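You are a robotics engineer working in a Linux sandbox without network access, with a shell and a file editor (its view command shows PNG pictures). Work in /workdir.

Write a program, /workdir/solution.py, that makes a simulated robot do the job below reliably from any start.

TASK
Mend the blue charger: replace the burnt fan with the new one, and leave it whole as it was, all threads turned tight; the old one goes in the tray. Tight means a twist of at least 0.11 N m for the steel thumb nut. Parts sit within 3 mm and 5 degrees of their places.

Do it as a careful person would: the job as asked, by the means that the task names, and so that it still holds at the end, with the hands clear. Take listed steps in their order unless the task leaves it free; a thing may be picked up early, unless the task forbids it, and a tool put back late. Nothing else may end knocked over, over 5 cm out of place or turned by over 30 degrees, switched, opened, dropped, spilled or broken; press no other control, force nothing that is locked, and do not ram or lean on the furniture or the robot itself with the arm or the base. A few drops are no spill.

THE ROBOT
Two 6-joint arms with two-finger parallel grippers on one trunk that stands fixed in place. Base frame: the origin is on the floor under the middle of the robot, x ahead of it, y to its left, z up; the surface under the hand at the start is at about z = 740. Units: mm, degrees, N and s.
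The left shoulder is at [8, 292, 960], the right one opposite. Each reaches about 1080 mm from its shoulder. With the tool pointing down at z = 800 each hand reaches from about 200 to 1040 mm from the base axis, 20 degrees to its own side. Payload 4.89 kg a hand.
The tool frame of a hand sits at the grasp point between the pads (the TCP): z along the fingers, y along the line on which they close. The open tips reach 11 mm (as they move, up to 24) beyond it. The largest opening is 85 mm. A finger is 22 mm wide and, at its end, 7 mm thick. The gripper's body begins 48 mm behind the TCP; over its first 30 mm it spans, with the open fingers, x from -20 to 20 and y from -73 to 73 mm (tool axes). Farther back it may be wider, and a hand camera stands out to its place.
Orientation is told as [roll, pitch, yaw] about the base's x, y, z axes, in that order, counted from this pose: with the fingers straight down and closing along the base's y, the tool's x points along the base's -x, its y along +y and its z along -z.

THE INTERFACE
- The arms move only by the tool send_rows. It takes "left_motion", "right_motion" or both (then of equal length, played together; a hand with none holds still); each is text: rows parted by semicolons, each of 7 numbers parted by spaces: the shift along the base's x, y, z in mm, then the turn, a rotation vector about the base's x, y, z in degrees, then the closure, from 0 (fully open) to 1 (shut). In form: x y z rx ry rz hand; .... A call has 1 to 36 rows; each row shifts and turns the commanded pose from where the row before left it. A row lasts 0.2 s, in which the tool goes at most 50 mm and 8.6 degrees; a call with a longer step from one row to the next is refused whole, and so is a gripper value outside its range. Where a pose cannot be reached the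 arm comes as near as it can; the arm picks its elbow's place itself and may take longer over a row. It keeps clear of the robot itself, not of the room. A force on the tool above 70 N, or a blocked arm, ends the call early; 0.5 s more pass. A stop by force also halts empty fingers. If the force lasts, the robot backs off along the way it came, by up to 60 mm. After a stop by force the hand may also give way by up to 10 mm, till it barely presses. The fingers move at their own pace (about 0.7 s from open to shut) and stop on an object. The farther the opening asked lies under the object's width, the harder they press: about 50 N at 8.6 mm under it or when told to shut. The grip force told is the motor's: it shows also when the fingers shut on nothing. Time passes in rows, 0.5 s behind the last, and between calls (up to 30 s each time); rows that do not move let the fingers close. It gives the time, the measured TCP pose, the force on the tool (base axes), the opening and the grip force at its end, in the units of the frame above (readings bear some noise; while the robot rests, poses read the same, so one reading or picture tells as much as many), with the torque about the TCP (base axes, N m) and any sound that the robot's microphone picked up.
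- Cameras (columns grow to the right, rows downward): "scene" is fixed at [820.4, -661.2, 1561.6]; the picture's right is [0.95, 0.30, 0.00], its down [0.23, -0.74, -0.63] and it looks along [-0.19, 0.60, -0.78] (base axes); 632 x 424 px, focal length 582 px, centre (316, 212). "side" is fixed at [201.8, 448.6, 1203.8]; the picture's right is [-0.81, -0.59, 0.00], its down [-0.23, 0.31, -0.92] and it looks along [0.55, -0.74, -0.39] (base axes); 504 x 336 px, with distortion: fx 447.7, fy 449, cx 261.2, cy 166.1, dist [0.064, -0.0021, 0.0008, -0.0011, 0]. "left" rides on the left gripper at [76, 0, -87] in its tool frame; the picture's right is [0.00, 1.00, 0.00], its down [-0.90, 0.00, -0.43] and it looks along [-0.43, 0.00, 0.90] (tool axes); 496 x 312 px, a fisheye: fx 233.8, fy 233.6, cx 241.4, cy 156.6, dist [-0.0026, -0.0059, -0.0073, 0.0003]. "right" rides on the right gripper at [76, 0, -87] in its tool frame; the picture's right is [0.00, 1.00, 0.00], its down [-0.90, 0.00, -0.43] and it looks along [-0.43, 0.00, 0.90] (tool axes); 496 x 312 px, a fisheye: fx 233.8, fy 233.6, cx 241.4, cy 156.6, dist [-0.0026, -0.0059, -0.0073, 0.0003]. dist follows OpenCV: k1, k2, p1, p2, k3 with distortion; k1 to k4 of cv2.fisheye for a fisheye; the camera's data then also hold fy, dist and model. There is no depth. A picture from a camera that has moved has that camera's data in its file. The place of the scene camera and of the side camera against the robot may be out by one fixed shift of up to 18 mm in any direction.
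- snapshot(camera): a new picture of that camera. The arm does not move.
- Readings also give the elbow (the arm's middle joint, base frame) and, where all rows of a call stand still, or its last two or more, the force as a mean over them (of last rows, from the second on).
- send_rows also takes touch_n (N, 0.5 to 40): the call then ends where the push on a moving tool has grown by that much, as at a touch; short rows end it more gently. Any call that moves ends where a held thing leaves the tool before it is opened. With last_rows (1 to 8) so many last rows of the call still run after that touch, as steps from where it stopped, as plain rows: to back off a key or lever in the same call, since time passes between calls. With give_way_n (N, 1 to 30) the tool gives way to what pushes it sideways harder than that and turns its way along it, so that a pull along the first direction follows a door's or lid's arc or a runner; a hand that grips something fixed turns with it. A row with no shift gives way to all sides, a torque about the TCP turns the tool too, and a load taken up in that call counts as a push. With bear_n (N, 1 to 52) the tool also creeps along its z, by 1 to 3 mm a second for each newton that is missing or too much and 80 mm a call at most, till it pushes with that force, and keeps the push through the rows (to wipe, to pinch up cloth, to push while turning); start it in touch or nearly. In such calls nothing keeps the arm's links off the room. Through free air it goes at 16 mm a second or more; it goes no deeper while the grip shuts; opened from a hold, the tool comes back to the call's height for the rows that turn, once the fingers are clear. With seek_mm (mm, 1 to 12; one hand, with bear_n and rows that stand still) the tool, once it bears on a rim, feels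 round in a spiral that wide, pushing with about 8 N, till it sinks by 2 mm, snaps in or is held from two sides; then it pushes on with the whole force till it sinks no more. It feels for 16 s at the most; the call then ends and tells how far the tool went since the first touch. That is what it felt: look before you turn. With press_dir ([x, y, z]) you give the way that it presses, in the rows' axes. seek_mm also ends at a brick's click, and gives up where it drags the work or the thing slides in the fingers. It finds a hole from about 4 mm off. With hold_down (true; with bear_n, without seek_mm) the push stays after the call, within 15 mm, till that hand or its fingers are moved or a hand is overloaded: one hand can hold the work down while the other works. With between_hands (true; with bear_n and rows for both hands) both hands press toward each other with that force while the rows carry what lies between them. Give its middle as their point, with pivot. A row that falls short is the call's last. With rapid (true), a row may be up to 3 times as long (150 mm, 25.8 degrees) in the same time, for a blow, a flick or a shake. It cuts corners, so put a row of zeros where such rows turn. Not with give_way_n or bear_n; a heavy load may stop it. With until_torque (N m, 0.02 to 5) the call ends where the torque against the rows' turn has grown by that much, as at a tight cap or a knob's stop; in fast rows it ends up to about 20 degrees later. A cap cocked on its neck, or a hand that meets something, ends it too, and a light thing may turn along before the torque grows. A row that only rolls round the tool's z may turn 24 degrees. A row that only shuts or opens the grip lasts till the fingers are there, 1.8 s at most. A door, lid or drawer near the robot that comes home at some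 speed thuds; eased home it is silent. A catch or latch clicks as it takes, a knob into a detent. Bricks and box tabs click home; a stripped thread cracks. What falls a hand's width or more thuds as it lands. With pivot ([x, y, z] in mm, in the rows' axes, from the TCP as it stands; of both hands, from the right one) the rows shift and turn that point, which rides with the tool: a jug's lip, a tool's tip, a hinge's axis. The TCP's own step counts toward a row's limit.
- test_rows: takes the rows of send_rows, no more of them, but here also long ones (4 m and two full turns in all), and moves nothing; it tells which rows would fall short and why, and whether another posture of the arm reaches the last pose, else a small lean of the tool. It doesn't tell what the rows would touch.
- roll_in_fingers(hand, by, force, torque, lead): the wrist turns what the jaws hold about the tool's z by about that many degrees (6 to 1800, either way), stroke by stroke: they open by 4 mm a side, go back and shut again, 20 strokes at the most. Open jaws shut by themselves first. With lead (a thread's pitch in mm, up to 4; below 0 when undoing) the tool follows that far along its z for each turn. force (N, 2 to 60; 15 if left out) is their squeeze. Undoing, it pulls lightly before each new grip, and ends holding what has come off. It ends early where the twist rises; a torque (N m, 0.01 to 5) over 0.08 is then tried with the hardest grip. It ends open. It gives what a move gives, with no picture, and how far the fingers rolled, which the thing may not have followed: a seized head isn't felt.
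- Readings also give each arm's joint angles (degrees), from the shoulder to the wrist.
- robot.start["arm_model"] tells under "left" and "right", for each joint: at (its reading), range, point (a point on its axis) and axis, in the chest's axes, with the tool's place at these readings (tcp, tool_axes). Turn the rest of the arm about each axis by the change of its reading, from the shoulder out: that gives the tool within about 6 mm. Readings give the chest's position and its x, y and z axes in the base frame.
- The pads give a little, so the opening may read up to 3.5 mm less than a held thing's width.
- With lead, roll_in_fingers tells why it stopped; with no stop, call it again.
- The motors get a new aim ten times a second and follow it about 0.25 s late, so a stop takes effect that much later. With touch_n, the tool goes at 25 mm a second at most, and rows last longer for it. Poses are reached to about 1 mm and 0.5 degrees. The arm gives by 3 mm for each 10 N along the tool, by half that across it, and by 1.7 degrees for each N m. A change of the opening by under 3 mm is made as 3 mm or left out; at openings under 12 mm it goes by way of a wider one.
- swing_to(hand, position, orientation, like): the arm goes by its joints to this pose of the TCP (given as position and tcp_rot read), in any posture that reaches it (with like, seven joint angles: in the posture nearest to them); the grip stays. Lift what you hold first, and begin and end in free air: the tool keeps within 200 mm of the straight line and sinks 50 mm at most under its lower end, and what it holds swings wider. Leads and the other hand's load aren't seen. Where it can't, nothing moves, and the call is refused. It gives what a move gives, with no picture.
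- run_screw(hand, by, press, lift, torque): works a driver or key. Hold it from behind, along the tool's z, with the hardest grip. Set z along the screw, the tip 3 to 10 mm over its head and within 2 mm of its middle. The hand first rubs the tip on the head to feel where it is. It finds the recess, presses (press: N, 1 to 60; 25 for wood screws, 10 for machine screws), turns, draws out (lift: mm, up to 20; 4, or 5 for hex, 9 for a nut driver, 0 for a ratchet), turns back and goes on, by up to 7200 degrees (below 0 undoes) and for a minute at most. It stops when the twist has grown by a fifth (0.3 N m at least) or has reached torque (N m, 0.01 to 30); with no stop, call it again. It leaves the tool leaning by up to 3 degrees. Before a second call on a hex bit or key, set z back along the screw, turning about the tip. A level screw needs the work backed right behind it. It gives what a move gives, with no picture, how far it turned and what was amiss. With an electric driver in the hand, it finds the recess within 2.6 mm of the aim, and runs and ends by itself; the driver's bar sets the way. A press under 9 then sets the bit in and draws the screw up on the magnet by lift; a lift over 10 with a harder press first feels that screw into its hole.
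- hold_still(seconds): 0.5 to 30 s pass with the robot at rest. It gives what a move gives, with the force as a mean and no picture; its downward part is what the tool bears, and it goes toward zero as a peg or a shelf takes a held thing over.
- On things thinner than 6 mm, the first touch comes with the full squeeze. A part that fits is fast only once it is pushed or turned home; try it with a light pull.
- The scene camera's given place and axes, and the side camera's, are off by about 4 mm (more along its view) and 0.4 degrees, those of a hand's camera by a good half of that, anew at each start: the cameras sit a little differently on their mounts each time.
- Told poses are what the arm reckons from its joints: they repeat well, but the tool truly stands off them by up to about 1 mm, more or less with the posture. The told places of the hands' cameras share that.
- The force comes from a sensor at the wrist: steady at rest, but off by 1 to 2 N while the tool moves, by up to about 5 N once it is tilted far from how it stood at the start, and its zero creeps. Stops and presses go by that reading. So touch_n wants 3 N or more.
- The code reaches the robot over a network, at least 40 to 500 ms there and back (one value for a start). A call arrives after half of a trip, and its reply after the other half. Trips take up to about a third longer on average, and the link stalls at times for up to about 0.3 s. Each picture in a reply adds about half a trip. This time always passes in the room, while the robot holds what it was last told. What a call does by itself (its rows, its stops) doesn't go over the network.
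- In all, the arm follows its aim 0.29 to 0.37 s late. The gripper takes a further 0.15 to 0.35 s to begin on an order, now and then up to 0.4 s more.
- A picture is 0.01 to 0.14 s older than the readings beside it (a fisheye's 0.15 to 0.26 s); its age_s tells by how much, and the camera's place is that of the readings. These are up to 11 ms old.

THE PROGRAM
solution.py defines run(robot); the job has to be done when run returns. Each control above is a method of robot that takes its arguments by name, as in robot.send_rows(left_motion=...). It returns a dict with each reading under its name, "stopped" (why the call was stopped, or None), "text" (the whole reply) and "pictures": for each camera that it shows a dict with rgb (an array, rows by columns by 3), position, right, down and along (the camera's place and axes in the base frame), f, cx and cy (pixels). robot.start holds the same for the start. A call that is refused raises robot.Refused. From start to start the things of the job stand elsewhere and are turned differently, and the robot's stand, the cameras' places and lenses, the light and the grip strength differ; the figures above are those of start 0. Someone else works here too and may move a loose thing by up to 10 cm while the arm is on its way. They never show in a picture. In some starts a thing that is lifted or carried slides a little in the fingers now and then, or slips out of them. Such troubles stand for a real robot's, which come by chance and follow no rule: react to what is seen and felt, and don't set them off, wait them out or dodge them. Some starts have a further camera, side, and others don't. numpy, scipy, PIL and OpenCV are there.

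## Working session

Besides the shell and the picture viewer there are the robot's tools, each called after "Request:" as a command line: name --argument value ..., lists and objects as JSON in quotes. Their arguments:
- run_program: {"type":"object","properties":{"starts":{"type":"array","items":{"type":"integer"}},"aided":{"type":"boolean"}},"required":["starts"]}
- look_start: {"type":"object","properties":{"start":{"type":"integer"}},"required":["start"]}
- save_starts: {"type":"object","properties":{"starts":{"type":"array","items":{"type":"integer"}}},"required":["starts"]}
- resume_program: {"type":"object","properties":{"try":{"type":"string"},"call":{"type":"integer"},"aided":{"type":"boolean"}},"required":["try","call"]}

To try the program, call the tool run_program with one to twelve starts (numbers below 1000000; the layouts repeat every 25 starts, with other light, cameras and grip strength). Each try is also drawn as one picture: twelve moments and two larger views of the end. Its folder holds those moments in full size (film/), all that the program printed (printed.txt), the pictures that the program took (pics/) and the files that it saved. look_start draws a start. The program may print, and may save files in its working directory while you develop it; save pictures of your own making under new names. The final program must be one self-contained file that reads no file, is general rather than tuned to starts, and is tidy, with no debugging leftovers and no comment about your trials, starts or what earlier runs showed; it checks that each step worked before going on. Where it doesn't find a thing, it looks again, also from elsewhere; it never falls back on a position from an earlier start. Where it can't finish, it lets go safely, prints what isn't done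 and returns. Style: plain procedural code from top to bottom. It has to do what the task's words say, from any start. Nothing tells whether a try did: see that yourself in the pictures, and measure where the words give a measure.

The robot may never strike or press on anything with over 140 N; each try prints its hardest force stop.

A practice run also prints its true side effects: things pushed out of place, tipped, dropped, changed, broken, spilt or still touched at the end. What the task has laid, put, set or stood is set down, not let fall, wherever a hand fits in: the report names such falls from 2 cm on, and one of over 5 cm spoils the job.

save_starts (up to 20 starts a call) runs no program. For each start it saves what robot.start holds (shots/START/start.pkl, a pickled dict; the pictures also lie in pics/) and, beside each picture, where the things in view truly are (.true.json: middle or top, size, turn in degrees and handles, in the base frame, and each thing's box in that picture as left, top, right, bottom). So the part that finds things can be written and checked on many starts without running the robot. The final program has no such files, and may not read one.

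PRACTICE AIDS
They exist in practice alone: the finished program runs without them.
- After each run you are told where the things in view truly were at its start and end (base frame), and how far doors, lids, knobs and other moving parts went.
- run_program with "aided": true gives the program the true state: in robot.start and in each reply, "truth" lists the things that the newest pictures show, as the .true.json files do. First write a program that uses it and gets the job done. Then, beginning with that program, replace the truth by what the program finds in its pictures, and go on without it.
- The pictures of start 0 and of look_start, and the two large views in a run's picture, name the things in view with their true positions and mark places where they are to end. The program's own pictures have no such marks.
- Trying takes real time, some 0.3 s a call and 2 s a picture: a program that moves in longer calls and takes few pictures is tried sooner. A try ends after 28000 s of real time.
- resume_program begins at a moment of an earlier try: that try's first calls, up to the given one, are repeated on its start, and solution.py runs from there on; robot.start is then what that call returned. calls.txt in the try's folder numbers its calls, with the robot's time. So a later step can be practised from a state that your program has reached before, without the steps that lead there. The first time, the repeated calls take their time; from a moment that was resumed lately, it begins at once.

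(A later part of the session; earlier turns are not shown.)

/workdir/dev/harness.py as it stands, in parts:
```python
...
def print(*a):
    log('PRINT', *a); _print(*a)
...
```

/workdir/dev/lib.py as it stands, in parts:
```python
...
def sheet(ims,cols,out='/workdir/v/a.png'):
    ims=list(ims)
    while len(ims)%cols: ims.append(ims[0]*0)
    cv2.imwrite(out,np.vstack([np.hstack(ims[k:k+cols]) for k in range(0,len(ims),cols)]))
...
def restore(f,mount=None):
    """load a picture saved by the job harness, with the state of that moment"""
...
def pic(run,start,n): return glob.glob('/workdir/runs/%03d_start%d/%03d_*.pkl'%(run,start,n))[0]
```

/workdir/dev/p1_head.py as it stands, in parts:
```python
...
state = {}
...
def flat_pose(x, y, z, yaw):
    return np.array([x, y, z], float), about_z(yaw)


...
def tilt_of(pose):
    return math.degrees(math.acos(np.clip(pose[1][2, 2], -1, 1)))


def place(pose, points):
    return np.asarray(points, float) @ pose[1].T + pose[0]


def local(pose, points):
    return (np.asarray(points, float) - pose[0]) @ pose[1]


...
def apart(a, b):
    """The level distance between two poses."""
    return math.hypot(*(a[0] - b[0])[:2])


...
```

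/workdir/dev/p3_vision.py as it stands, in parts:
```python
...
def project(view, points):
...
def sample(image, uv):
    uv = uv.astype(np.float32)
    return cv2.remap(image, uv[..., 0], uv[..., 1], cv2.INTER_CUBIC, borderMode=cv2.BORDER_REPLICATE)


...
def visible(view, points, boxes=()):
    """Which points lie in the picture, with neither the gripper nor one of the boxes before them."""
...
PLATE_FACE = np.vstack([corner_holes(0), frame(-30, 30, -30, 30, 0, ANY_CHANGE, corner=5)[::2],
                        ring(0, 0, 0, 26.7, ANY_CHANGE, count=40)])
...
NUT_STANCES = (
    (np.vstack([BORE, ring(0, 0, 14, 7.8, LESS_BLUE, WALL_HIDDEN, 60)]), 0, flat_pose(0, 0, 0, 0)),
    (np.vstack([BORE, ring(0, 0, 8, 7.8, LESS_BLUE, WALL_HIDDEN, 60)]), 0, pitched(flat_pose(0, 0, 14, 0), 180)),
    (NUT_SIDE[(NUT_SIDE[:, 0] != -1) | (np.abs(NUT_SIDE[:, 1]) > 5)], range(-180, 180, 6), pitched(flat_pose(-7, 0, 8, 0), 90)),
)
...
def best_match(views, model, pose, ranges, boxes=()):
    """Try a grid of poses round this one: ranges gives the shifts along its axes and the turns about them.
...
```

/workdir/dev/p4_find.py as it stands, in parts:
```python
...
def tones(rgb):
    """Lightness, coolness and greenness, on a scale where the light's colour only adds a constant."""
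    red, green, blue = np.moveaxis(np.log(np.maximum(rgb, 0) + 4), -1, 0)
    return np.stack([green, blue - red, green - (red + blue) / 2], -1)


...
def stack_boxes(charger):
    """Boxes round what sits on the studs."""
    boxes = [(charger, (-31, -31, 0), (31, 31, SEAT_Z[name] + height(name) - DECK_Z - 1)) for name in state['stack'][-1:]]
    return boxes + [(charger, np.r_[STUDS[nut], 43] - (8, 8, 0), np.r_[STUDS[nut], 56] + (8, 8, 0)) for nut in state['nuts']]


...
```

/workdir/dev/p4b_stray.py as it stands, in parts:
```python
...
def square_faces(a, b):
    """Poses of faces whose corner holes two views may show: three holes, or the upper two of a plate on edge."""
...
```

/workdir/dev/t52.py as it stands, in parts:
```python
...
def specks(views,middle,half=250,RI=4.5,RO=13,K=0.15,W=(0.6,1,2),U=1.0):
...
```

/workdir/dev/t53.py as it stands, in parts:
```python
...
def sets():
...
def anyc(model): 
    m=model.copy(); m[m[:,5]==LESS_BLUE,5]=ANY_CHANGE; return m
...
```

```bash
cd /workdir/dev; cat > t54.py <<'E'
from t53 import *
ims=[]
for r,s,tag,B,g,c,yaw,tilt in sets():
    if tilt not in (90,-1): continue
    vs=[restore(pic(r,s,n)) for n in B]; ch=state['things']['charger']; boxes=[(ch,(-88,-54,-56),(88,54,-1))]+stack_boxes(ch)
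    guess=flat_pose(g[0],g[1],g[2]-8,0); near=range(-6,7)
    model,yaws,st=NUT_STANCES[2]
    p,sc=best_match(vs,anyc(model),guess,[near,near,0,0,0,yaws],boxes)
    res=[specks(vs,g,7.5,**kw)[1].max() for kw in ({},dict(K=0.25),dict(K=0.1),dict(U=0.6),dict(RO=12,RI=5),dict(W=(1,1,2)))]
    # brightness of the inside against the ring round it
    print(s,B[0],'%-6s t%3d'%(tag,tilt),'%.2f'%sc,np.array(res))
    if tilt==90:
      for v in vs[::2]:
        u=project(v,c); im=cv2.getRectSubPix((255*(v['rgb'][...,::-1]/255)**0.75).astype(np.uint8),(41,41),tuple(map(float,u)))
        im=cv2.resize(im,None,fx=4,fy=4,interpolation=cv2.INTER_CUBIC)
        for q in project(v,place(p,model[:,:3])): cv2.circle(im,tuple(int(x) for x in (q-u+20.5)*4),1,(0,0,255),-1)
        ims.append(im)
sheet(ims,8)
E
python3 t54.py
```

```text
411 21 guard  t 90 0.71 [0.48 0.5  0.43 0.64 0.48 0.42]
411 37 deck   t 90 0.86 [0.66 0.76 0.55 0.79 0.66 0.58]
412 21 guard  t 90 0.72 [0.52 0.53 0.45 0.66 0.49 0.44]
412 53 white  t 90 0.47 [0.59 0.45 0.65 0.66 0.54 0.59]
412 69 guard  t 90 0.71 [0.52 0.53 0.47 0.67 0.51 0.46]
412 85 deck   t 90 0.67 [0.35 0.35 0.31 0.56 0.28 0.35]
412 101 tray   t 90 0.84 [0.39 0.5  0.32 0.63 0.37 0.34]
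414 21 guard  t 90 0.74 [0.52 0.52 0.45 0.67 0.46 0.44]
404 59 mat    t 90 0.63 [0.82 0.75 0.79 0.88 0.78 0.78]
319 51 mat    t 90 0.67 [0.84 0.77 0.82 0.89 0.81 0.8 ]
319 68 none   t -1 0.40 [0.17 0.17 0.17 0.39 0.13 0.18]
319 84 none   t -1 0.39 [0.11 0.15 0.07 0.34 0.07 0.1 ]
319 100 none   t -1 0.37 [0.15 0.17 0.13 0.38 0.11 0.14]
411 37 none   t -1 0.88 [0.39 0.49 0.31 0.63 0.39 0.35]
412 37 none   t -1 0.79 [0.39 0.46 0.32 0.62 0.36 0.34]
414 37 none   t -1 0.88 [0.4  0.46 0.33 0.62 0.35 0.36]
412 21 none   t -1 0.68 [0.28 0.25 0.27 0.44 0.25 0.28]
413 37 none   t -1 0.76 [0.3  0.28 0.29 0.47 0.27 0.29]
414 37 none   t -1 0.77 [0.3  0.27 0.3  0.46 0.27 0.29]
414 21 none   t -1 0.68 [0.23 0.23 0.2  0.47 0.27 0.21]
413 21 none   t -1 0.64 [0.31 0.31 0.28 0.52 0.34 0.29]
413 37 none   t -1 0.60 [0.21 0.2  0.21 0.46 0.18 0.21]
```

View /workdir/v/a.png

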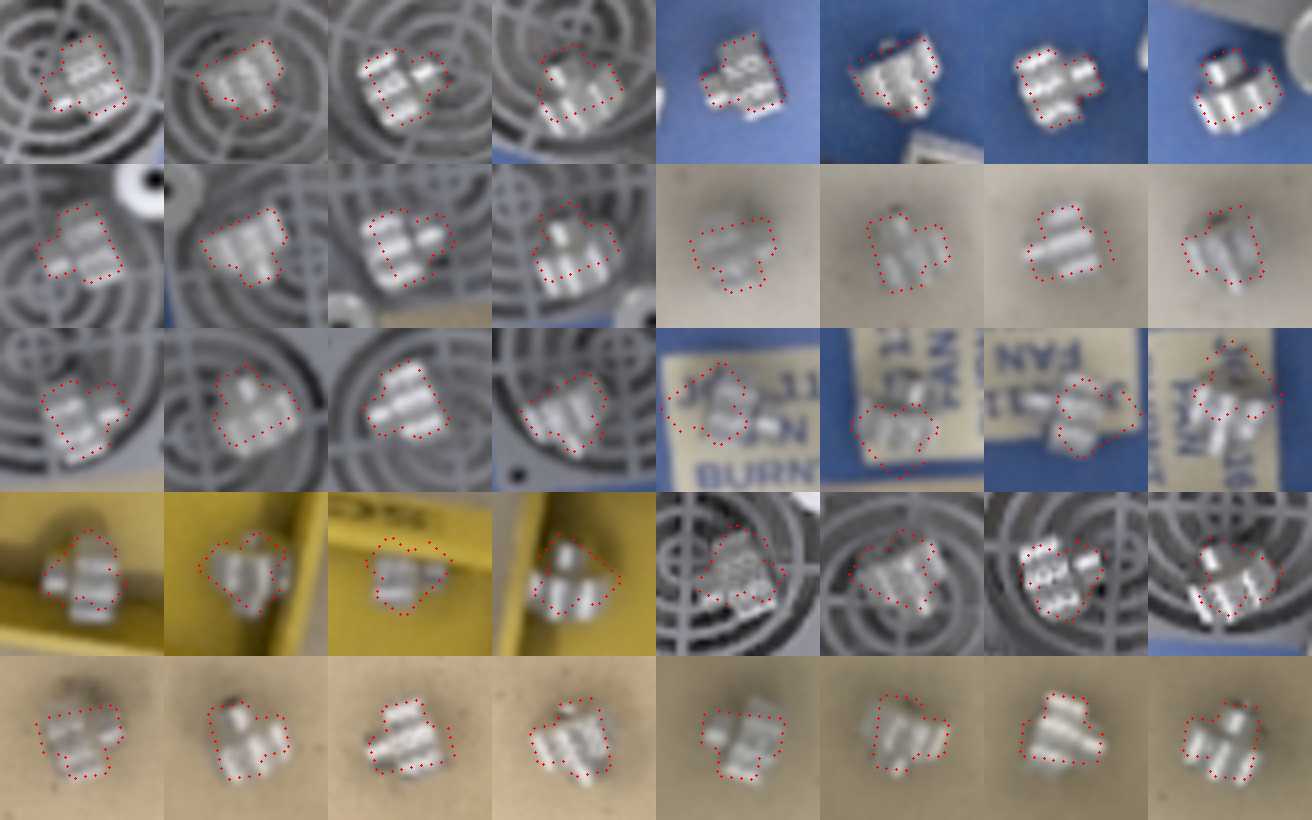

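```bash
cd /workdir/dev; cat > t55.py <<'E'
from lib import *
FRAME=[(a*x,b*y,0) for x,y in ((27,19),(19,27),(20.5,23.5),(23.5,20.5)) for a in (-1,1) for b in (-1,1)]
MID=[(x,y,-1) for x in (-3,3) for y in (-3,3)]
def tone_of(views,face,pts):
    P=place(face,pts); out=[]
    for v in views:
        if local(face, v['pose'][0])[2] > 0.35 * math.dist(face[0], v['pose'][0]):
            out.append(tones(sample(v['soft'],project(v,P[None])))[0][visible(v,P)])
    return np.median(np.vstack(out),0)-state['mat']
sets=[(39,401,71),(39,406,46),(39,404,14),(39,404,34),(39,409,54),(38,318,40),(38,318,50),(40,411,13),(40,412,77),(40,413,29),(40,414,45),(37,214,73),(37,214,62),(37,214,12),(36,211,2)]
for run,start,a in sets:
    try: vs=[restore(pic(run,start,n)) for n in range(a,a+8)]
    except IndexError: continue
    def before(face): return [view for view in vs if local(face, view['pose'][0])[2] > 0.35 * math.dist(face[0], view['pose'][0])]
    faces=[best_match(pair,PLATE_FACE,f,[0]*6) for pair in zip(vs,vs[1:]+vs[:1]) for f in square_faces(*pair) if len(before(f))>1]
    seen=[]
    for f,s in sorted(faces,key=lambda x:-x[1])[:60]:
        if s<0.5 or any(math.dist(f[0],g)<5 for g in seen): continue
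        seen.append(f[0]); near=(-0.8,0,0.8)
        f,s2=best_match(before(f),PLATE_FACE,f,[near,near,near,0,0,0])
        known=[k for k,p in state['things'].items() if apart(p,f)<12]
        if known==['charger']: known=state['stack'][-1:]
        print(run,start,a,'%-12s'%known,f[0].round(),'tilt %3.0f'%tilt_of(f),'%.2f %.2f'%(s,s2),tone_of(vs,f,FRAME),tone_of(vs,f,MID))
E
python3 t55.py
```

```text
39 401 71 ['new fan']  [ 630. -189.  822.] tilt   0 0.98 0.94 [-1.04  0.33 -0.08] [-0.14  1.53  0.08]
39 401 71 ['new fan']  [ 630. -187.  833.] tilt  24 0.61 0.57 [-0.74  0.31 -0.05] [-1.05  1.3   0.01]
39 401 71 ['new fan']  [ 627. -186.  808.] tilt  38 0.56 0.59 [-1.13  0.33 -0.08] [-0.93  0.72 -0.06]
39 401 71 ['new fan']  [ 629. -193.  815.] tilt  19 0.51 0.48 [-1.2   0.33 -0.08] [-0.2   1.36  0.03]
39 406 46 ['new fan']  [902. -77. 767.] tilt   1 0.96 0.92 [-1.31  0.27 -0.06] [-0.42  1.39  0.07]
39 406 46 ['guard']    [724. -79. 842.] tilt  20 0.70 0.70 [-0.21  0.35 -0.07] [-0.35  0.35 -0.07]
39 406 46 ['guard']    [732. -83. 839.] tilt   6 0.65 0.53 [-0.41  0.36 -0.07] [-0.43  0.34 -0.07]
39 406 46 []           [731. -90. 858.] tilt  47 0.65 0.43 [-0.38  0.34 -0.07] [-0.5   0.33 -0.07]
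39 406 46 ['guard']    [726. -85. 833.] tilt  43 0.63 0.60 [-0.33  0.34 -0.07] [-0.47  0.34 -0.07]
39 406 46 []           [700. -66. 802.] tilt  39 0.62 0.38 [-0.43  0.34 -0.07] [-0.48  0.33 -0.07]
39 406 46 ['guard']    [732. -72. 822.] tilt  58 0.61 0.49 [-0.59  0.33 -0.07] [-0.53  0.33 -0.07]
39 406 46 []           [738. -73. 846.] tilt  84 0.61 0.39 [-0.52  0.34 -0.07] [-0.55  0.31 -0.07]
39 406 46 ['guard']    [724. -79. 850.] tilt  15 0.61 0.62 [-0.23  0.35 -0.07] [-0.37  0.35 -0.07]
39 406 46 ['guard']    [724. -76. 863.] tilt  65 0.60 0.50 [-0.5   0.34 -0.07] [-0.54  0.34 -0.07]
39 406 46 ['guard']    [735. -79. 862.] tilt  43 0.59 0.37 [-0.4   0.32 -0.06] [-0.49  0.33 -0.07]
39 406 46 []           [ 755. -105.  859.] tilt  29 0.58 0.36 [-0.4   0.32 -0.07] [-0.33  0.22 -0.05]
39 406 46 ['guard']    [725. -89. 816.] tilt  15 0.58 0.42 [-0.55  0.34 -0.07] [-0.48  0.34 -0.07]
39 406 46 ['guard']    [716. -71. 824.] tilt  42 0.58 0.54 [-0.32  0.34 -0.07] [-0.43  0.34 -0.07]
39 406 46 []           [737. -51. 824.] tilt  43 0.58 0.49 [-0.38  0.35 -0.07] [-0.54  0.34 -0.07]
39 406 46 []           [741. -88. 833.] tilt  16 0.57 0.51 [-0.42  0.33 -0.07] [-0.52  0.33 -0.07]
39 406 46 []           [ 737. -107.  858.] tilt  60 0.56 0.46 [-0.46  0.33 -0.07] [-0.68  0.31 -0.06]
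39 406 46 []           [735. -71. 827.] tilt  84 0.55 0.43 [-0.31  0.34 -0.07] [-0.48  0.33 -0.07]
39 406 46 []           [739. -93. 840.] tilt  64 0.54 0.45 [-0.46  0.33 -0.07] [-0.39  0.34 -0.07]
39 406 46 []           [740. -55. 864.] tilt  60 0.54 0.46 [-0.33  0.34 -0.07] [-0.58  0.32 -0.06]
39 406 46 []           [726. -93. 810.] tilt  64 0.54 0.38 [-0.58  0.33 -0.07] [-0.55  0.32 -0.06]
39 406 46 ['guard']    [726. -81. 830.] tilt  53 0.53 0.47 [-0.38  0.35 -0.07] [-0.42  0.35 -0.07]
39 406 46 []           [732. -64. 861.] tilt  58 0.52 0.51 [-0.34  0.34 -0.07] [-0.51  0.35 -0.07]
39 406 46 []           [744. -94. 848.] tilt  80 0.52 0.49 [-0.43  0.33 -0.07] [-0.51  0.33 -0.07]
39 406 46 []           [719. -66. 847.] tilt  23 0.51 0.31 [-0.4   0.33 -0.07] [-0.45  0.33 -0.07]
39 406 46 ['guard']    [733. -82. 829.] tilt  39 0.51 0.46 [-0.47  0.34 -0.07] [-0.49  0.34 -0.07]
39 406 46 []           [720. -92. 812.] tilt  79 0.51 0.50 [-0.45  0.33 -0.07] [-0.39  0.34 -0.07]
39 406 46 []           [732. -50. 837.] tilt  34 0.50 0.42 [-0.29  0.34 -0.07] [-0.43  0.37 -0.07]
39 404 14 ['new fan']  [ 743. -357.  766.] tilt   0 0.97 0.94 [-1.14  0.33 -0.07] [-0.24  1.63  0.17]
39 404 14 ['new fan']  [ 741. -355.  757.] tilt  24 0.62 0.59 [-1.3   0.3  -0.07] [-0.28  1.37  0.07]
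39 404 14 []           [ 872. -154.  824.] tilt  99 0.58 0.54 [-0.48  0.31 -0.06] [-0.8   0.3  -0.06]
39 404 14 ['new fan']  [ 745. -355.  760.] tilt  17 0.54 0.56 [-1.33  0.25 -0.06] [-0.27  1.44  0.1 ]
39 404 14 []           [ 865. -190.  870.] tilt  61 0.51 0.47 [-0.59  0.31 -0.06] [-0.58  0.39 -0.07]
39 404 34 ['new fan']  [ 743. -356.  766.] tilt   0 0.98 0.95 [-0.77  0.35 -0.07] [-0.23  1.38  0.08]
39 409 54 ['tray', 'old fan'] [611.  40. 771.] tilt   2 0.95 0.94 [-0.54 -0.21 -0.03] [-1.2   0.06 -0.06]
39 409 54 []           [825.  -9. 809.] tilt  65 0.55 0.50 [-0.79  0.3  -0.05] [-0.8   0.28 -0.05]
39 409 54 []           [785.  -2. 825.] tilt  88 0.54 0.51 [-0.44  0.32 -0.06] [-1.5   1.02 -0.13]
39 409 54 []           [757. -32. 867.] tilt  34 0.53 0.35 [-0.38  0.26 -0.04] [-0.84  0.89 -0.1 ]
39 409 54 ['guard']    [822. -30. 809.] tilt  71 0.50 0.42 [-1.19  0.31 -0.06] [-0.82  0.26 -0.05]
38 318 40 ['filter', 'guard'] [ 670. -241.  761.] tilt   0 0.90 0.86 [-0.2   0.37 -0.08] [-0.33  0.36 -0.07]
38 318 40 ['new fan']  [ 780. -192.  823.] tilt   1 0.85 0.62 [-1.22  0.33 -0.07] [-0.4   1.61  0.12]
38 318 40 ['filter', 'guard'] [ 671. -239.  752.] tilt  21 0.72 0.64 [-0.34  0.36 -0.07] [-0.49  0.36 -0.07]
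38 318 40 []           [ 682. -258.  787.] tilt  82 0.60 0.59 [-0.16  0.35 -0.07] [-0.35  0.35 -0.08]
38 318 40 []           [ 661. -226.  783.] tilt  72 0.59 0.46 [-0.29  0.37 -0.07] [-0.65  0.36 -0.07]
38 318 40 []           [ 688. -241.  795.] tilt  55 0.52 0.18 [-0.35  0.3  -0.06] [-0.26  0.04 -0.02]
38 318 50 ['guard']    [ 671. -369.  750.] tilt   4 0.91 0.76 [-0.21  0.38 -0.08] [-0.39  0.36 -0.08]
38 318 50 ['filter']   [ 670. -240.  752.] tilt   1 0.84 0.78 [ 0.26  0.27 -0.06] [ 0.08  0.25 -0.05]
38 318 50 ['guard']    [ 672. -371.  761.] tilt  25 0.75 0.51 [-0.22  0.37 -0.07] [-0.46  0.34 -0.07]
38 318 50 ['guard']    [ 664. -370.  767.] tilt  40 0.68 0.57 [-0.27  0.37 -0.07] [-0.59  0.34 -0.07]
38 318 50 []           [ 754. -159.  825.] tilt  53 0.55 0.55 [-0.63  0.38 -0.09] [-1.27  0.56 -0.11]
38 318 50 []           [ 678. -380.  775.] tilt  73 0.55 0.43 [-0.19  0.31 -0.07] [-0.28  0.28 -0.06]
38 318 50 []           [ 760. -171.  807.] tilt  31 0.53 0.38 [-0.81  0.5  -0.09] [-1.82  0.49 -0.12]
38 318 50 ['new fan']  [ 771. -185.  784.] tilt  37 0.52 0.30 [-1.31  0.77 -0.12] [-1.85  0.69 -0.13]
40 411 13 ['new fan']  [ 909. -229.  767.] tilt   1 0.98 0.93 [-1.14  0.3  -0.07] [-0.21  1.58  0.13]
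40 411 13 ['guard']    [850. -62. 847.] tilt  15 0.72 0.64 [-0.17  0.36 -0.07] [-0.21  0.3  -0.06]
40 411 13 ['guard']    [850. -63. 842.] tilt   7 0.70 0.66 [-0.19  0.35 -0.07] [-0.32  0.3  -0.06]
40 411 13 []           [860. -58. 844.] tilt  82 0.58 0.44 [-0.39  0.32 -0.07] [-0.55  0.31 -0.07]
40 411 13 ['guard']    [849. -63. 817.] tilt  45 0.56 0.48 [-0.47  0.33 -0.07] [-0.67  0.32 -0.06]
40 411 13 ['guard']    [855. -60. 855.] tilt  68 0.53 0.49 [-0.35  0.3  -0.06] [-0.44  0.34 -0.07]
40 411 13 []           [837. -44. 840.] tilt  61 0.50 0.51 [-0.16  0.38 -0.08] [-0.31  0.31 -0.06]
40 412 77 ['guard']    [ 822. -129.  842.] tilt  22 0.62 0.60 [-0.26  0.37 -0.07] [-0.39  0.36 -0.07]
40 413 29 ['new fan']  [ 772. -271.  768.] tilt   0 0.98 0.96 [-1.03  0.31 -0.07] [-0.11  1.59  0.12]
40 413 29 ['guard']    [681. -78. 842.] tilt  20 0.82 0.70 [-0.07  0.37 -0.08] [-0.19  0.36 -0.08]
40 413 29 ['new fan']  [ 770. -271.  759.] tilt  22 0.62 0.59 [-1.1   0.27 -0.06] [-0.12  1.56  0.11]
40 413 29 ['guard']    [680. -79. 835.] tilt  95 0.62 0.38 [-0.37  0.36 -0.08] [-0.34  0.35 -0.08]
40 413 29 []           [ 718. -131.  861.] tilt  62 0.52 0.33 [-0.3   0.4  -0.08] [-0.69  0.56 -0.11]
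40 413 29 []           [ 688. -124.  847.] tilt  99 0.51 0.27 [-0.28  0.81 -0.15] [-0.21  0.61 -0.13]
40 414 45 ['new fan']  [ 662. -333.  768.] tilt   1 0.88 0.91 [-0.67  0.32 -0.08] [-0.01  1.2   0.01]
37 214 73 ['old fan']  [ 681. -178.  823.] tilt   3 0.76 0.79 [-0.62 -0.13 -0.04] [-1.14  0.1  -0.07]
37 214 73 ['filter']   [576.  38. 752.] tilt   1 0.75 0.71 [ 0.29  0.28 -0.05] [ 0.12  0.26 -0.05]
37 214 73 ['old fan']  [ 686. -180.  807.] tilt  41 0.63 0.54 [-0.94 -0.17 -0.05] [-1.34 -0.26 -0.04]
37 214 73 []           [ 692. -168.  846.] tilt  53 0.57 0.44 [-1.14 -0.18 -0.04] [-0.73 -0.17 -0.05]
37 214 73 []           [ 675. -159.  849.] tilt  19 0.57 0.42 [-0.43  0.28 -0.07] [-1.29 -0.21 -0.06]
37 214 73 ['old fan']  [ 686. -184.  848.] tilt  64 0.55 0.50 [-0.88 -0.03 -0.04] [-1.11  0.3  -0.12]
37 214 73 []           [ 693. -134.  838.] tilt  71 0.52 0.39 [-0.54  0.18 -0.06] [-1.02  0.19 -0.06]
37 214 73 []           [ 697. -130.  828.] tilt  94 0.51 0.31 [-0.37  0.27 -0.06] [-0.59  1.05 -0.13]
37 214 62 ['new fan']  [ 663. -333.  766.] tilt   2 0.94 0.82 [-1.1   0.31 -0.07] [-0.16  1.53  0.09]
37 214 62 ['guard']    [ 550. -298.  751.] tilt   0 0.89 0.82 [-0.08  0.38 -0.08] [-0.26  0.36 -0.07]
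37 214 62 ['filter']   [ 680. -178.  833.] tilt   2 0.70 0.67 [ 0.13  0.27 -0.05] [-0.01  0.23 -0.05]
37 214 62 ['guard']    [ 551. -298.  745.] tilt  14 0.66 0.59 [-0.27  0.37 -0.08] [-0.37  0.36 -0.07]
37 214 62 ['guard']    [ 551. -305.  768.] tilt  43 0.61 0.49 [-0.14  0.33 -0.07] [-0.5   0.34 -0.07]
37 214 62 ['guard']    [ 556. -299.  766.] tilt  40 0.61 0.52 [-0.05  0.34 -0.07] [-0.39  0.35 -0.07]
37 214 62 ['guard']    [ 550. -302.  772.] tilt  35 0.53 0.40 [-0.19  0.29 -0.06] [-0.47  0.35 -0.07]
37 214 12 ['new fan']  [ 663. -333.  767.] tilt   1 0.94 0.81 [-0.99  0.34 -0.08] [-0.05  1.47  0.07]
37 214 12 []           [596. -65. 752.] tilt   1 0.90 0.68 [-0.1   0.39 -0.08] [-0.28  0.3  -0.07]
37 214 12 ['charger', 'guard'] [ 680. -178.  833.] tilt   0 0.78 0.72 [ 0.22  0.29 -0.06] [ 0.08  0.26 -0.05]
37 214 12 []           [ 689. -128.  815.] tilt  32 0.54 0.46 [ 0.02  0.27 -0.06] [-0.15  0.52 -0.1 ]
```

```bash
cd /workdir/runs; grep -A16 -m1 'has moved' 039_start403/log.txt | cut -c1-170 >/dev/null; grep -E 'park|down|fetch|Mishap|grip' 039_start403/log.txt | tail -44 | head -22 | cut -c1-150; grep -E 'park|down|fetch|Mishap|grip' 039_start408/log.txt | tail -36 | head -26 | cut -c1-150
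```

```text
1000s c494 p72 park old fan (900.0 -170.0 742.0 | -1.9) 0.00 32.82
1015s c498 p72 down old fan True (898.8 -169.3 742.2 | -2.0) 742.05
1061s c524 p78 grip old fan (0.3 0.8 -21.8 | 0.3) 0.00 0.99 0.97
1069s c527 p79 grip old fan (0.5 0.7 -22.1 | 0.3) 0.00 0.99 0.96
1069s c527 p79 down old fan True (810.4 136.3 785.7 | 89.8) 782.48
1069s c527 p79 PRINT Mishap: the old fan did not come to stand.
1076s c529 p79 park old fan (800.0 -140.0 742.0 | 121.3) 0.00 10.97
1087s c532 p79 down old fan True (800.1 -139.4 797.9 | 121.4) 797.82
1087s c532 p79 PRINT Mishap: the old fan did not come to stand.
1094s c534 p79 park old fan (690.0 -240.0 742.0 | 94.5) 0.00 30.78
1109s c538 p79 down old fan True (689.7 -240.3 741.7 | 94.4) 741.62
1150s c564 p85 grip old fan (0.0 0.3 -21.8 | 0.3) 0.00 0.99 0.90
1158s c567 p86 grip old fan (-0.2 0.3 -21.4 | 0.3) 0.00 0.99 0.93
1158s c567 p86 down old fan True (809.7 135.6 786.1 | 90.2) 783.13
1158s c567 p86 PRINT Mishap: the old fan did not come to stand.
1166s c569 p86 park old fan (650.0 80.0 742.0 | -79.3) 0.00 10.19
1184s c573 p86 down old fan True (650.2 80.5 742.6 | -79.2) 742.37
1227s c603 p92 grip old fan (0.9 -0.1 -21.8 | 0.1) 0.00 1.00 1.00
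1234s c606 p93 grip old fan (0.9 -0.2 -22.2 | 0.2) 0.00 1.00 1.00
1234s c606 p93 down old fan True (808.9 144.6 785.0 | -89.9) 781.19
1234s c606 p93 PRINT Mishap: the old fan did not come to stand.
1242s c608 p93 park old fan (900.0 -230.0 742.0 | -6.0) -0.00 23.57
 602s c337 p54 grip old fan (0.2 0.5 -22.2 | -0.0) 0.00 1.00 0.97
 602s c337 p54 down old fan True (710.1 145.5 787.9 | -89.8) 787.84
 602s c337 p54 PRINT Mishap: the old fan did not come to stand.
 609s c339 p54 park old fan (730.0 20.0 742.0 | -26.3) 0.00 20.77
 623s c343 p54 down old fan True (730.3 19.9 742.3 | -26.5) 742.19
 658s c369 p60 grip old fan (-0.9 -0.3 -25.2 | 0.3) 0.00 1.00 0.93
 665s c372 p61 grip old fan (-0.8 -0.1 -25.6 | 0.3) 0.00 1.00 0.95
 665s c372 p61 down old fan True (709.3 136.0 785.4 | 90.2) 785.31
 665s c372 p61 PRINT Mishap: the old fan did not come to stand.
 672s c374 p61 park old fan (720.0 -30.0 742.0 | -9.1) 0.00 22.24
 687s c378 p61 down old fan True (720.5 -29.9 748.0 | -9.3) 747.96
 723s c403 p67 grip old fan (-1.6 0.1 -23.1 | 0.4) 0.00 1.00 1.00
 730s c406 p68 grip old fan (-1.3 0.4 -23.1 | 0.3) 0.00 1.00 0.96
 730s c406 p68 down old fan True (709.7 135.9 785.0 | 90.2) 784.85
 730s c406 p68 PRINT Mishap: the old fan did not come to stand.
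 736s c408 p68 park old fan (690.0 -230.0 742.0 | -4.6) -0.00 24.09
 752s c412 p68 down old fan True (689.8 -230.1 742.7 | -4.9) 742.55
 788s c437 p74 grip old fan (0.3 0.2 -22.0 | -0.1) 0.00 1.00 1.00
 794s c440 p75 grip old fan (0.2 0.0 -25.8 | 0.1) 0.00 1.00 1.00
 794s c440 p75 down old fan True (710.7 145.5 788.0 | -89.5) 787.89
 794s c440 p75 PRINT Mishap: the old fan did not come to stand.
 802s c442 p75 park old fan (880.0 -220.0 742.0 | 174.7) -0.00 25.52
 817s c446 p75 down old fan True (879.4 -220.5 742.4 | 174.7) 742.09
 852s c471 p81 grip old fan (-1.0 -0.3 -22.8 | -0.0) 0.00 1.00 0.97
 859s c474 p82 grip old fan (-1.2 -0.2 -22.7 | 0.0) 0.00 1.00 0.94
 859s c474 p82 down old fan True (710.2 144.8 787.9 | -90.0) 787.60
```

```bash
cd /workdir/dev; wc -l p*.py; cat mk.sh; cat p1_head.py p2_motion.py
```

```text
  162 p1_head.py
  157 p2_motion.py
  271 p3_vision.py
  322 p4_find.py
  110 p4b_stray.py
  572 p5_job.py
 1594 total
#!/bin/bash
# usage: mk.sh experiment.py
cd /workdir/dev; cat p1_head.py p2_motion.py p3_vision.py p4_find.py p4b_stray.py p5_job.py harness.py "$@" > ../solution.py; python3 -m py_compile ../solution.py
"""Replace the burnt fan of the blue charger, with the right arm and its hand camera.

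Lengths are in mm and angles in degrees. A pose is a pair (place, axes). The frame of a
part lies in the middle of its underside, that of the charger in the middle of its top;
x points to the plug and its socket. The guard and the filter under it are carried as one
part, the cover, unless a mishap parts them.
"""
import itertools
import math

import cv2
import numpy as np
from scipy.optimize import least_squares
from scipy.spatial.transform import Rotation

# The work.
MAT_Z = 742.0
TRAY_Z = MAT_Z + 4.0
DECK_Z = MAT_Z + 56.0
STUD_Z = DECK_Z + 51.5
STUDS = {'nut 1': (-25.0, -25.0), 'nut 2': (25.0, 25.0)}
SEAT_Z = {'old fan': DECK_Z, 'new fan': DECK_Z, 'cover': DECK_Z + 25, 'filter': DECK_Z + 25, 'guard': DECK_Z + 35,
          'nut': DECK_Z + 43}
BOXES = {
    'charger': ((-88, -54, -56), (88, 54, 0)),
    'tray': ((-52, -60, 0), (52, 60, 24)),
    'old fan': ((-30, -30, 0), (30, 30, 25)),
    'new fan': ((-30, -30, 0), (30, 30, 25)),
    'cover': ((-30, -30, 0), (30, 30, 18)),
    'filter': ((-30, -30, 0), (30, 30, 10)),
    'guard': ((-30, -30, 0), (30, 30, 8)),
    'nut': ((-8, -8, 0), (8, 8, 14)),
}
PITCH = 0.8
PLUG_HEIGHT = 10.0
BOARD_SLOPE = 1.5

# The robot.
FULLY_OPEN = 85.0
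HAND_LENGTH = 242.0
ARM_LENGTH = 920.0
WRIST_OFFSET = 133.3
WRIST_LIMIT = 165.0
CAMERA_OFFSET = 76.0
TOOL_DOWN = np.diag([-1.0, 1.0, -1.0])
LEFT_PARKED = (450.0, 480.0, 1080.0)
TRAVEL_Z, VIEW_Z, LOOKOUT_Z = 905.0, 915.0, 1050.0
AREA_MIDDLE, AREA_HALF, CELL = (750.0, -80.0), 450.0, 2.5

state = {}


class Failed(Exception):
    """A step could not be done."""


class Missing(Exception):
    """A thing is nowhere to be found."""


def kind(name):
    return name.rstrip(' 12')


def members(name):
    return ['filter', 'guard'] if name == 'cover' else [name]


def breadth(name):
    return 2 * BOXES[kind(name)][1][1]


def height(name):
    return BOXES[kind(name)][1][2]


def corners(name):
    return np.array(list(itertools.product(*zip(*BOXES[kind(name)]))), float)


# ---------------------------------------------------------------- geometry

def turn(rotvec):
    return Rotation.from_rotvec(np.asarray(rotvec, float), degrees=True).as_matrix()


def turn_of(axes):
    return Rotation.from_matrix(axes).as_rotvec(degrees=True)


def about_z(angle):
    return turn([0, 0, angle])


def wrap(angle, period=360.0):
    return (angle + period / 2) % period - period / 2


def flat_pose(x, y, z, yaw):
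    return np.array([x, y, z], float), about_z(yaw)


def yaw_of(pose):
    return math.degrees(math.atan2(pose[1][1, 0], pose[1][0, 0]))


def tilt_of(pose):
    return math.degrees(math.acos(np.clip(pose[1][2, 2], -1, 1)))


def place(pose, points):
    return np.asarray(points, float) @ pose[1].T + pose[0]


def local(pose, points):
    return (np.asarray(points, float) - pose[0]) @ pose[1]


def compose(a, b):
    return place(a, b[0]), a[1] @ b[1]


def relative(a, b):
    """Pose b in the frame of pose a."""
    return local(a, b[0]), a[1].T @ b[1]


def inverse(pose):
    return relative(pose, flat_pose(0, 0, 0, 0))


def nudged(pose, change):
    """A pose after a shift and a turn, both in the base's axes."""
    return pose[0] + change[:3], turn(change[3:]) @ pose[1]


def raised(pose, by):
    return pose[0] + [0, 0, by], pose[1]


def turned(pose, angle):
    return pose[0], pose[1] @ about_z(angle)


def nearest_quarter(pose, other):
    """A pose after so many quarter turns that it is most like another."""
    return max((turned(pose, angle) for angle in (0, 90, 180, 270)), key=lambda each: np.sum(each[1] * other[1]))


def pitched(pose, angle):
    return pose[0], pose[1] @ turn([0, angle, 0])


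def apart(a, b):
    """The level distance between two poses."""
    return math.hypot(*(a[0] - b[0])[:2])


def tip_reach(width):
    """How far the finger tips stand beyond the TCP at this opening."""
    return float(np.interp(width, [0, 18, 25, 40, 60, 70, 85], [23.7, 23.6, 23.3, 21.9, 18.4, 15.8, 11.0]))


# ---------------------------------------------------------------- motion
# The hand's pose has its z upward, so that its yaw and tilt read like those of a part.
# Its camera stands on the side of -x.

def note(reply):
    """Keep the newest readings of the right hand."""
    axes = Rotation.from_euler('xyz', reply['right_tcp_rot'], degrees=True).as_matrix()
    state.update(reply=reply, hand=(np.array(reply['right_position'], float), axes), width=reply['right_grip_width'],
                 wrist=reply['right_joint angles'][-1])
    if reply.get('stopped') or 'aim' not in state:
        state['aim'] = state['hand']
    return reply


def is_gripped(name):
    return state['width'] > breadth(name) - 5


def send(robot, steps, **options):
    """Play rows of shift and turn at the opening last asked. Tells whether they were stopped."""
    steps = np.diff(np.round(np.cumsum(steps, 0), 1), axis=0, prepend=0)
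    closure = 1 - state['opening'] / FULLY_OPEN
    text = '; '.join(' '.join('%.1f' % value for value in step) + ' %.3f' % closure for step in steps)
    for step in steps:
        state['aim'] = nudged(state['aim'], step)
    stopped = bool(note(robot.send_rows(right_motion=text, **options))['stopped'])
    if state['held'] and not is_gripped(state['held']):
        raise Failed('the %s slipped out of the fingers' % state['held'])
    return stopped


def set_fingers(robot, opening):
    state['opening'] = opening
    send(robot, [np.zeros(6)])


def wrist_angle(pose):
    """The angle of the arm's last joint with the hand at this pose."""
    x, y, _ = place(pose, [0, 0, HAND_LENGTH]) - state['shoulder']
    bearing = math.atan2(y, x) - math.asin(WRIST_OFFSET / max(math.hypot(x, y), WRIST_OFFSET))
    x, y, _ = np.cross([-math.sin(bearing), math.cos(bearing), 0], pose[1][:, 2]) @ pose[1]
    return math.degrees(math.atan2(y, x))


def with_wrist(pose, angle):
    """The same pose, turned so that the arm's last joint stands at this angle."""
    return turned(pose, wrist_angle(pose) - angle)


def stretch(pose):
    """How far from the shoulder this pose of the hand puts the wrist."""
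    return np.linalg.norm(place(pose, [0, 0, HAND_LENGTH]) - state['shoulder'])


def within_reach(pose):
    """The pose itself or, where that is too far, the same with the hand leaning outward."""
    outward = pose[0] - state['shoulder']
    axis = np.array([outward[1], -outward[0], 0]) / math.hypot(outward[0], outward[1])
    for angle in np.arange(0, 35, 0.25):
        leaning = pose[0], turn(angle * axis) @ pose[1]
        if stretch(leaning) <= ARM_LENGTH:
            break
    return leaning


def path(start, goal, count):
    """So many steps from one pose to another: straight, and the way round that the wrist allows."""
    lean = np.cross(start[1][:, 2], goal[1][:, 2])
    lean *= math.degrees(math.atan2(np.linalg.norm(lean), start[1][:, 2] @ goal[1][:, 2])) / (np.linalg.norm(lean) + 1e-12)
    aim, steps = start, []
    for part in np.arange(1, count + 1) / count:
        pose = with_wrist(nudged(start, part * np.r_[goal[0] - start[0], lean]),
                          (1 - part) * wrist_angle(start) + part * wrist_angle(goal))
        steps.append(np.round(np.r_[pose[0] - aim[0], turn_of(pose[1] @ aim[1].T)], 1))
        aim = nudged(aim, steps[-1])
    return steps


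def move(robot, goal, step=45.0, rest=1, **options):
    """Go to a pose of the hand. Tells whether something stopped it on the way."""
    count = max(1, math.ceil(np.linalg.norm(goal[0] - state['aim'][0]) / step))
    while True:
        steps = path(state['aim'], goal, count)
        excess = max(np.linalg.norm(row[3:]) for row in steps) / 8.2
        if excess <= 1:
            break
        count = math.ceil(count * excess)
    steps += [np.zeros(6)] * rest
    return any(send(robot, steps[first:first + 36], **options) for first in range(0, len(steps), 36))


def go(robot, goal, **options):
    """Move through free air, and make sure of getting there."""
    goal = within_reach(goal)
    for _ in range(2):
        if move(robot, goal, **options):
            raise Failed('the hand met something on its way')
        if np.linalg.norm(goal[0] - state['hand'][0]) < 5:
            return
        state['aim'] = state['hand']
    raise Failed('the hand could not reach its aim')


def feel(robot, goal, step, force):
    """Go slowly toward a pose. Tells whether a touch came first."""
    return move(robot, within_reach(goal), step=step, touch_n=force)


def aim_at_height(z):
    return raised(state['aim'], z - state['aim'][0][2])


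def settle(robot, goal, within):
    """Correct what the arm's friction leaves over between the hand and a pose."""
    for _ in range(5):
        miss = np.r_[goal[0] - state['hand'][0], turn_of(goal[1] @ state['hand'][1].T)]
        if math.hypot(miss[0], miss[1]) <= within and np.abs(miss[3:]).max() <= 0.5:
            break
        send(robot, [0.6 * miss, np.zeros(6)])


def line_up(robot, goal):
    go(robot, goal)
    settle(robot, within_reach(goal), 0.3)


def free_height():
    """The height at which the hand, with what it holds, passes over everything."""
    return TRAVEL_Z + 35 * bool(state['astray'])


def rise(robot):
    if state['aim'][0][2] < free_height() - 3:
        go(robot, aim_at_height(free_height()), step=30, rest=0)


def travel(robot, goal):
    """Go up, across and down to a pose in free air."""
    rise(robot)
    if goal[0][2] < free_height():
        go(robot, raised(goal, free_height() - goal[0][2]), rest=0)
    go(robot, goal)


def roll(robot, angle, per_row, lead=0.0, **options):
    """Turn the hand about its own axis, along a thread of this lead. Tells whether it was stopped."""
    count = max(1, math.ceil(abs(angle) / per_row))
    axis = state['aim'][1][:, 2]
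    return send(robot, [np.r_[0, 0, lead / 360, axis] * angle / count] * count + [np.zeros(6)], **options)


def park_left_arm(robot):
    shift = np.array(LEFT_PARKED) - state['reply']['left_position']
    count = max(1, math.ceil(np.linalg.norm(shift) / 40))
    note(robot.send_rows(left_motion='; '.join(['%.1f %.1f %.1f 0 0 0 0' % tuple(shift / count)] * count)))
```

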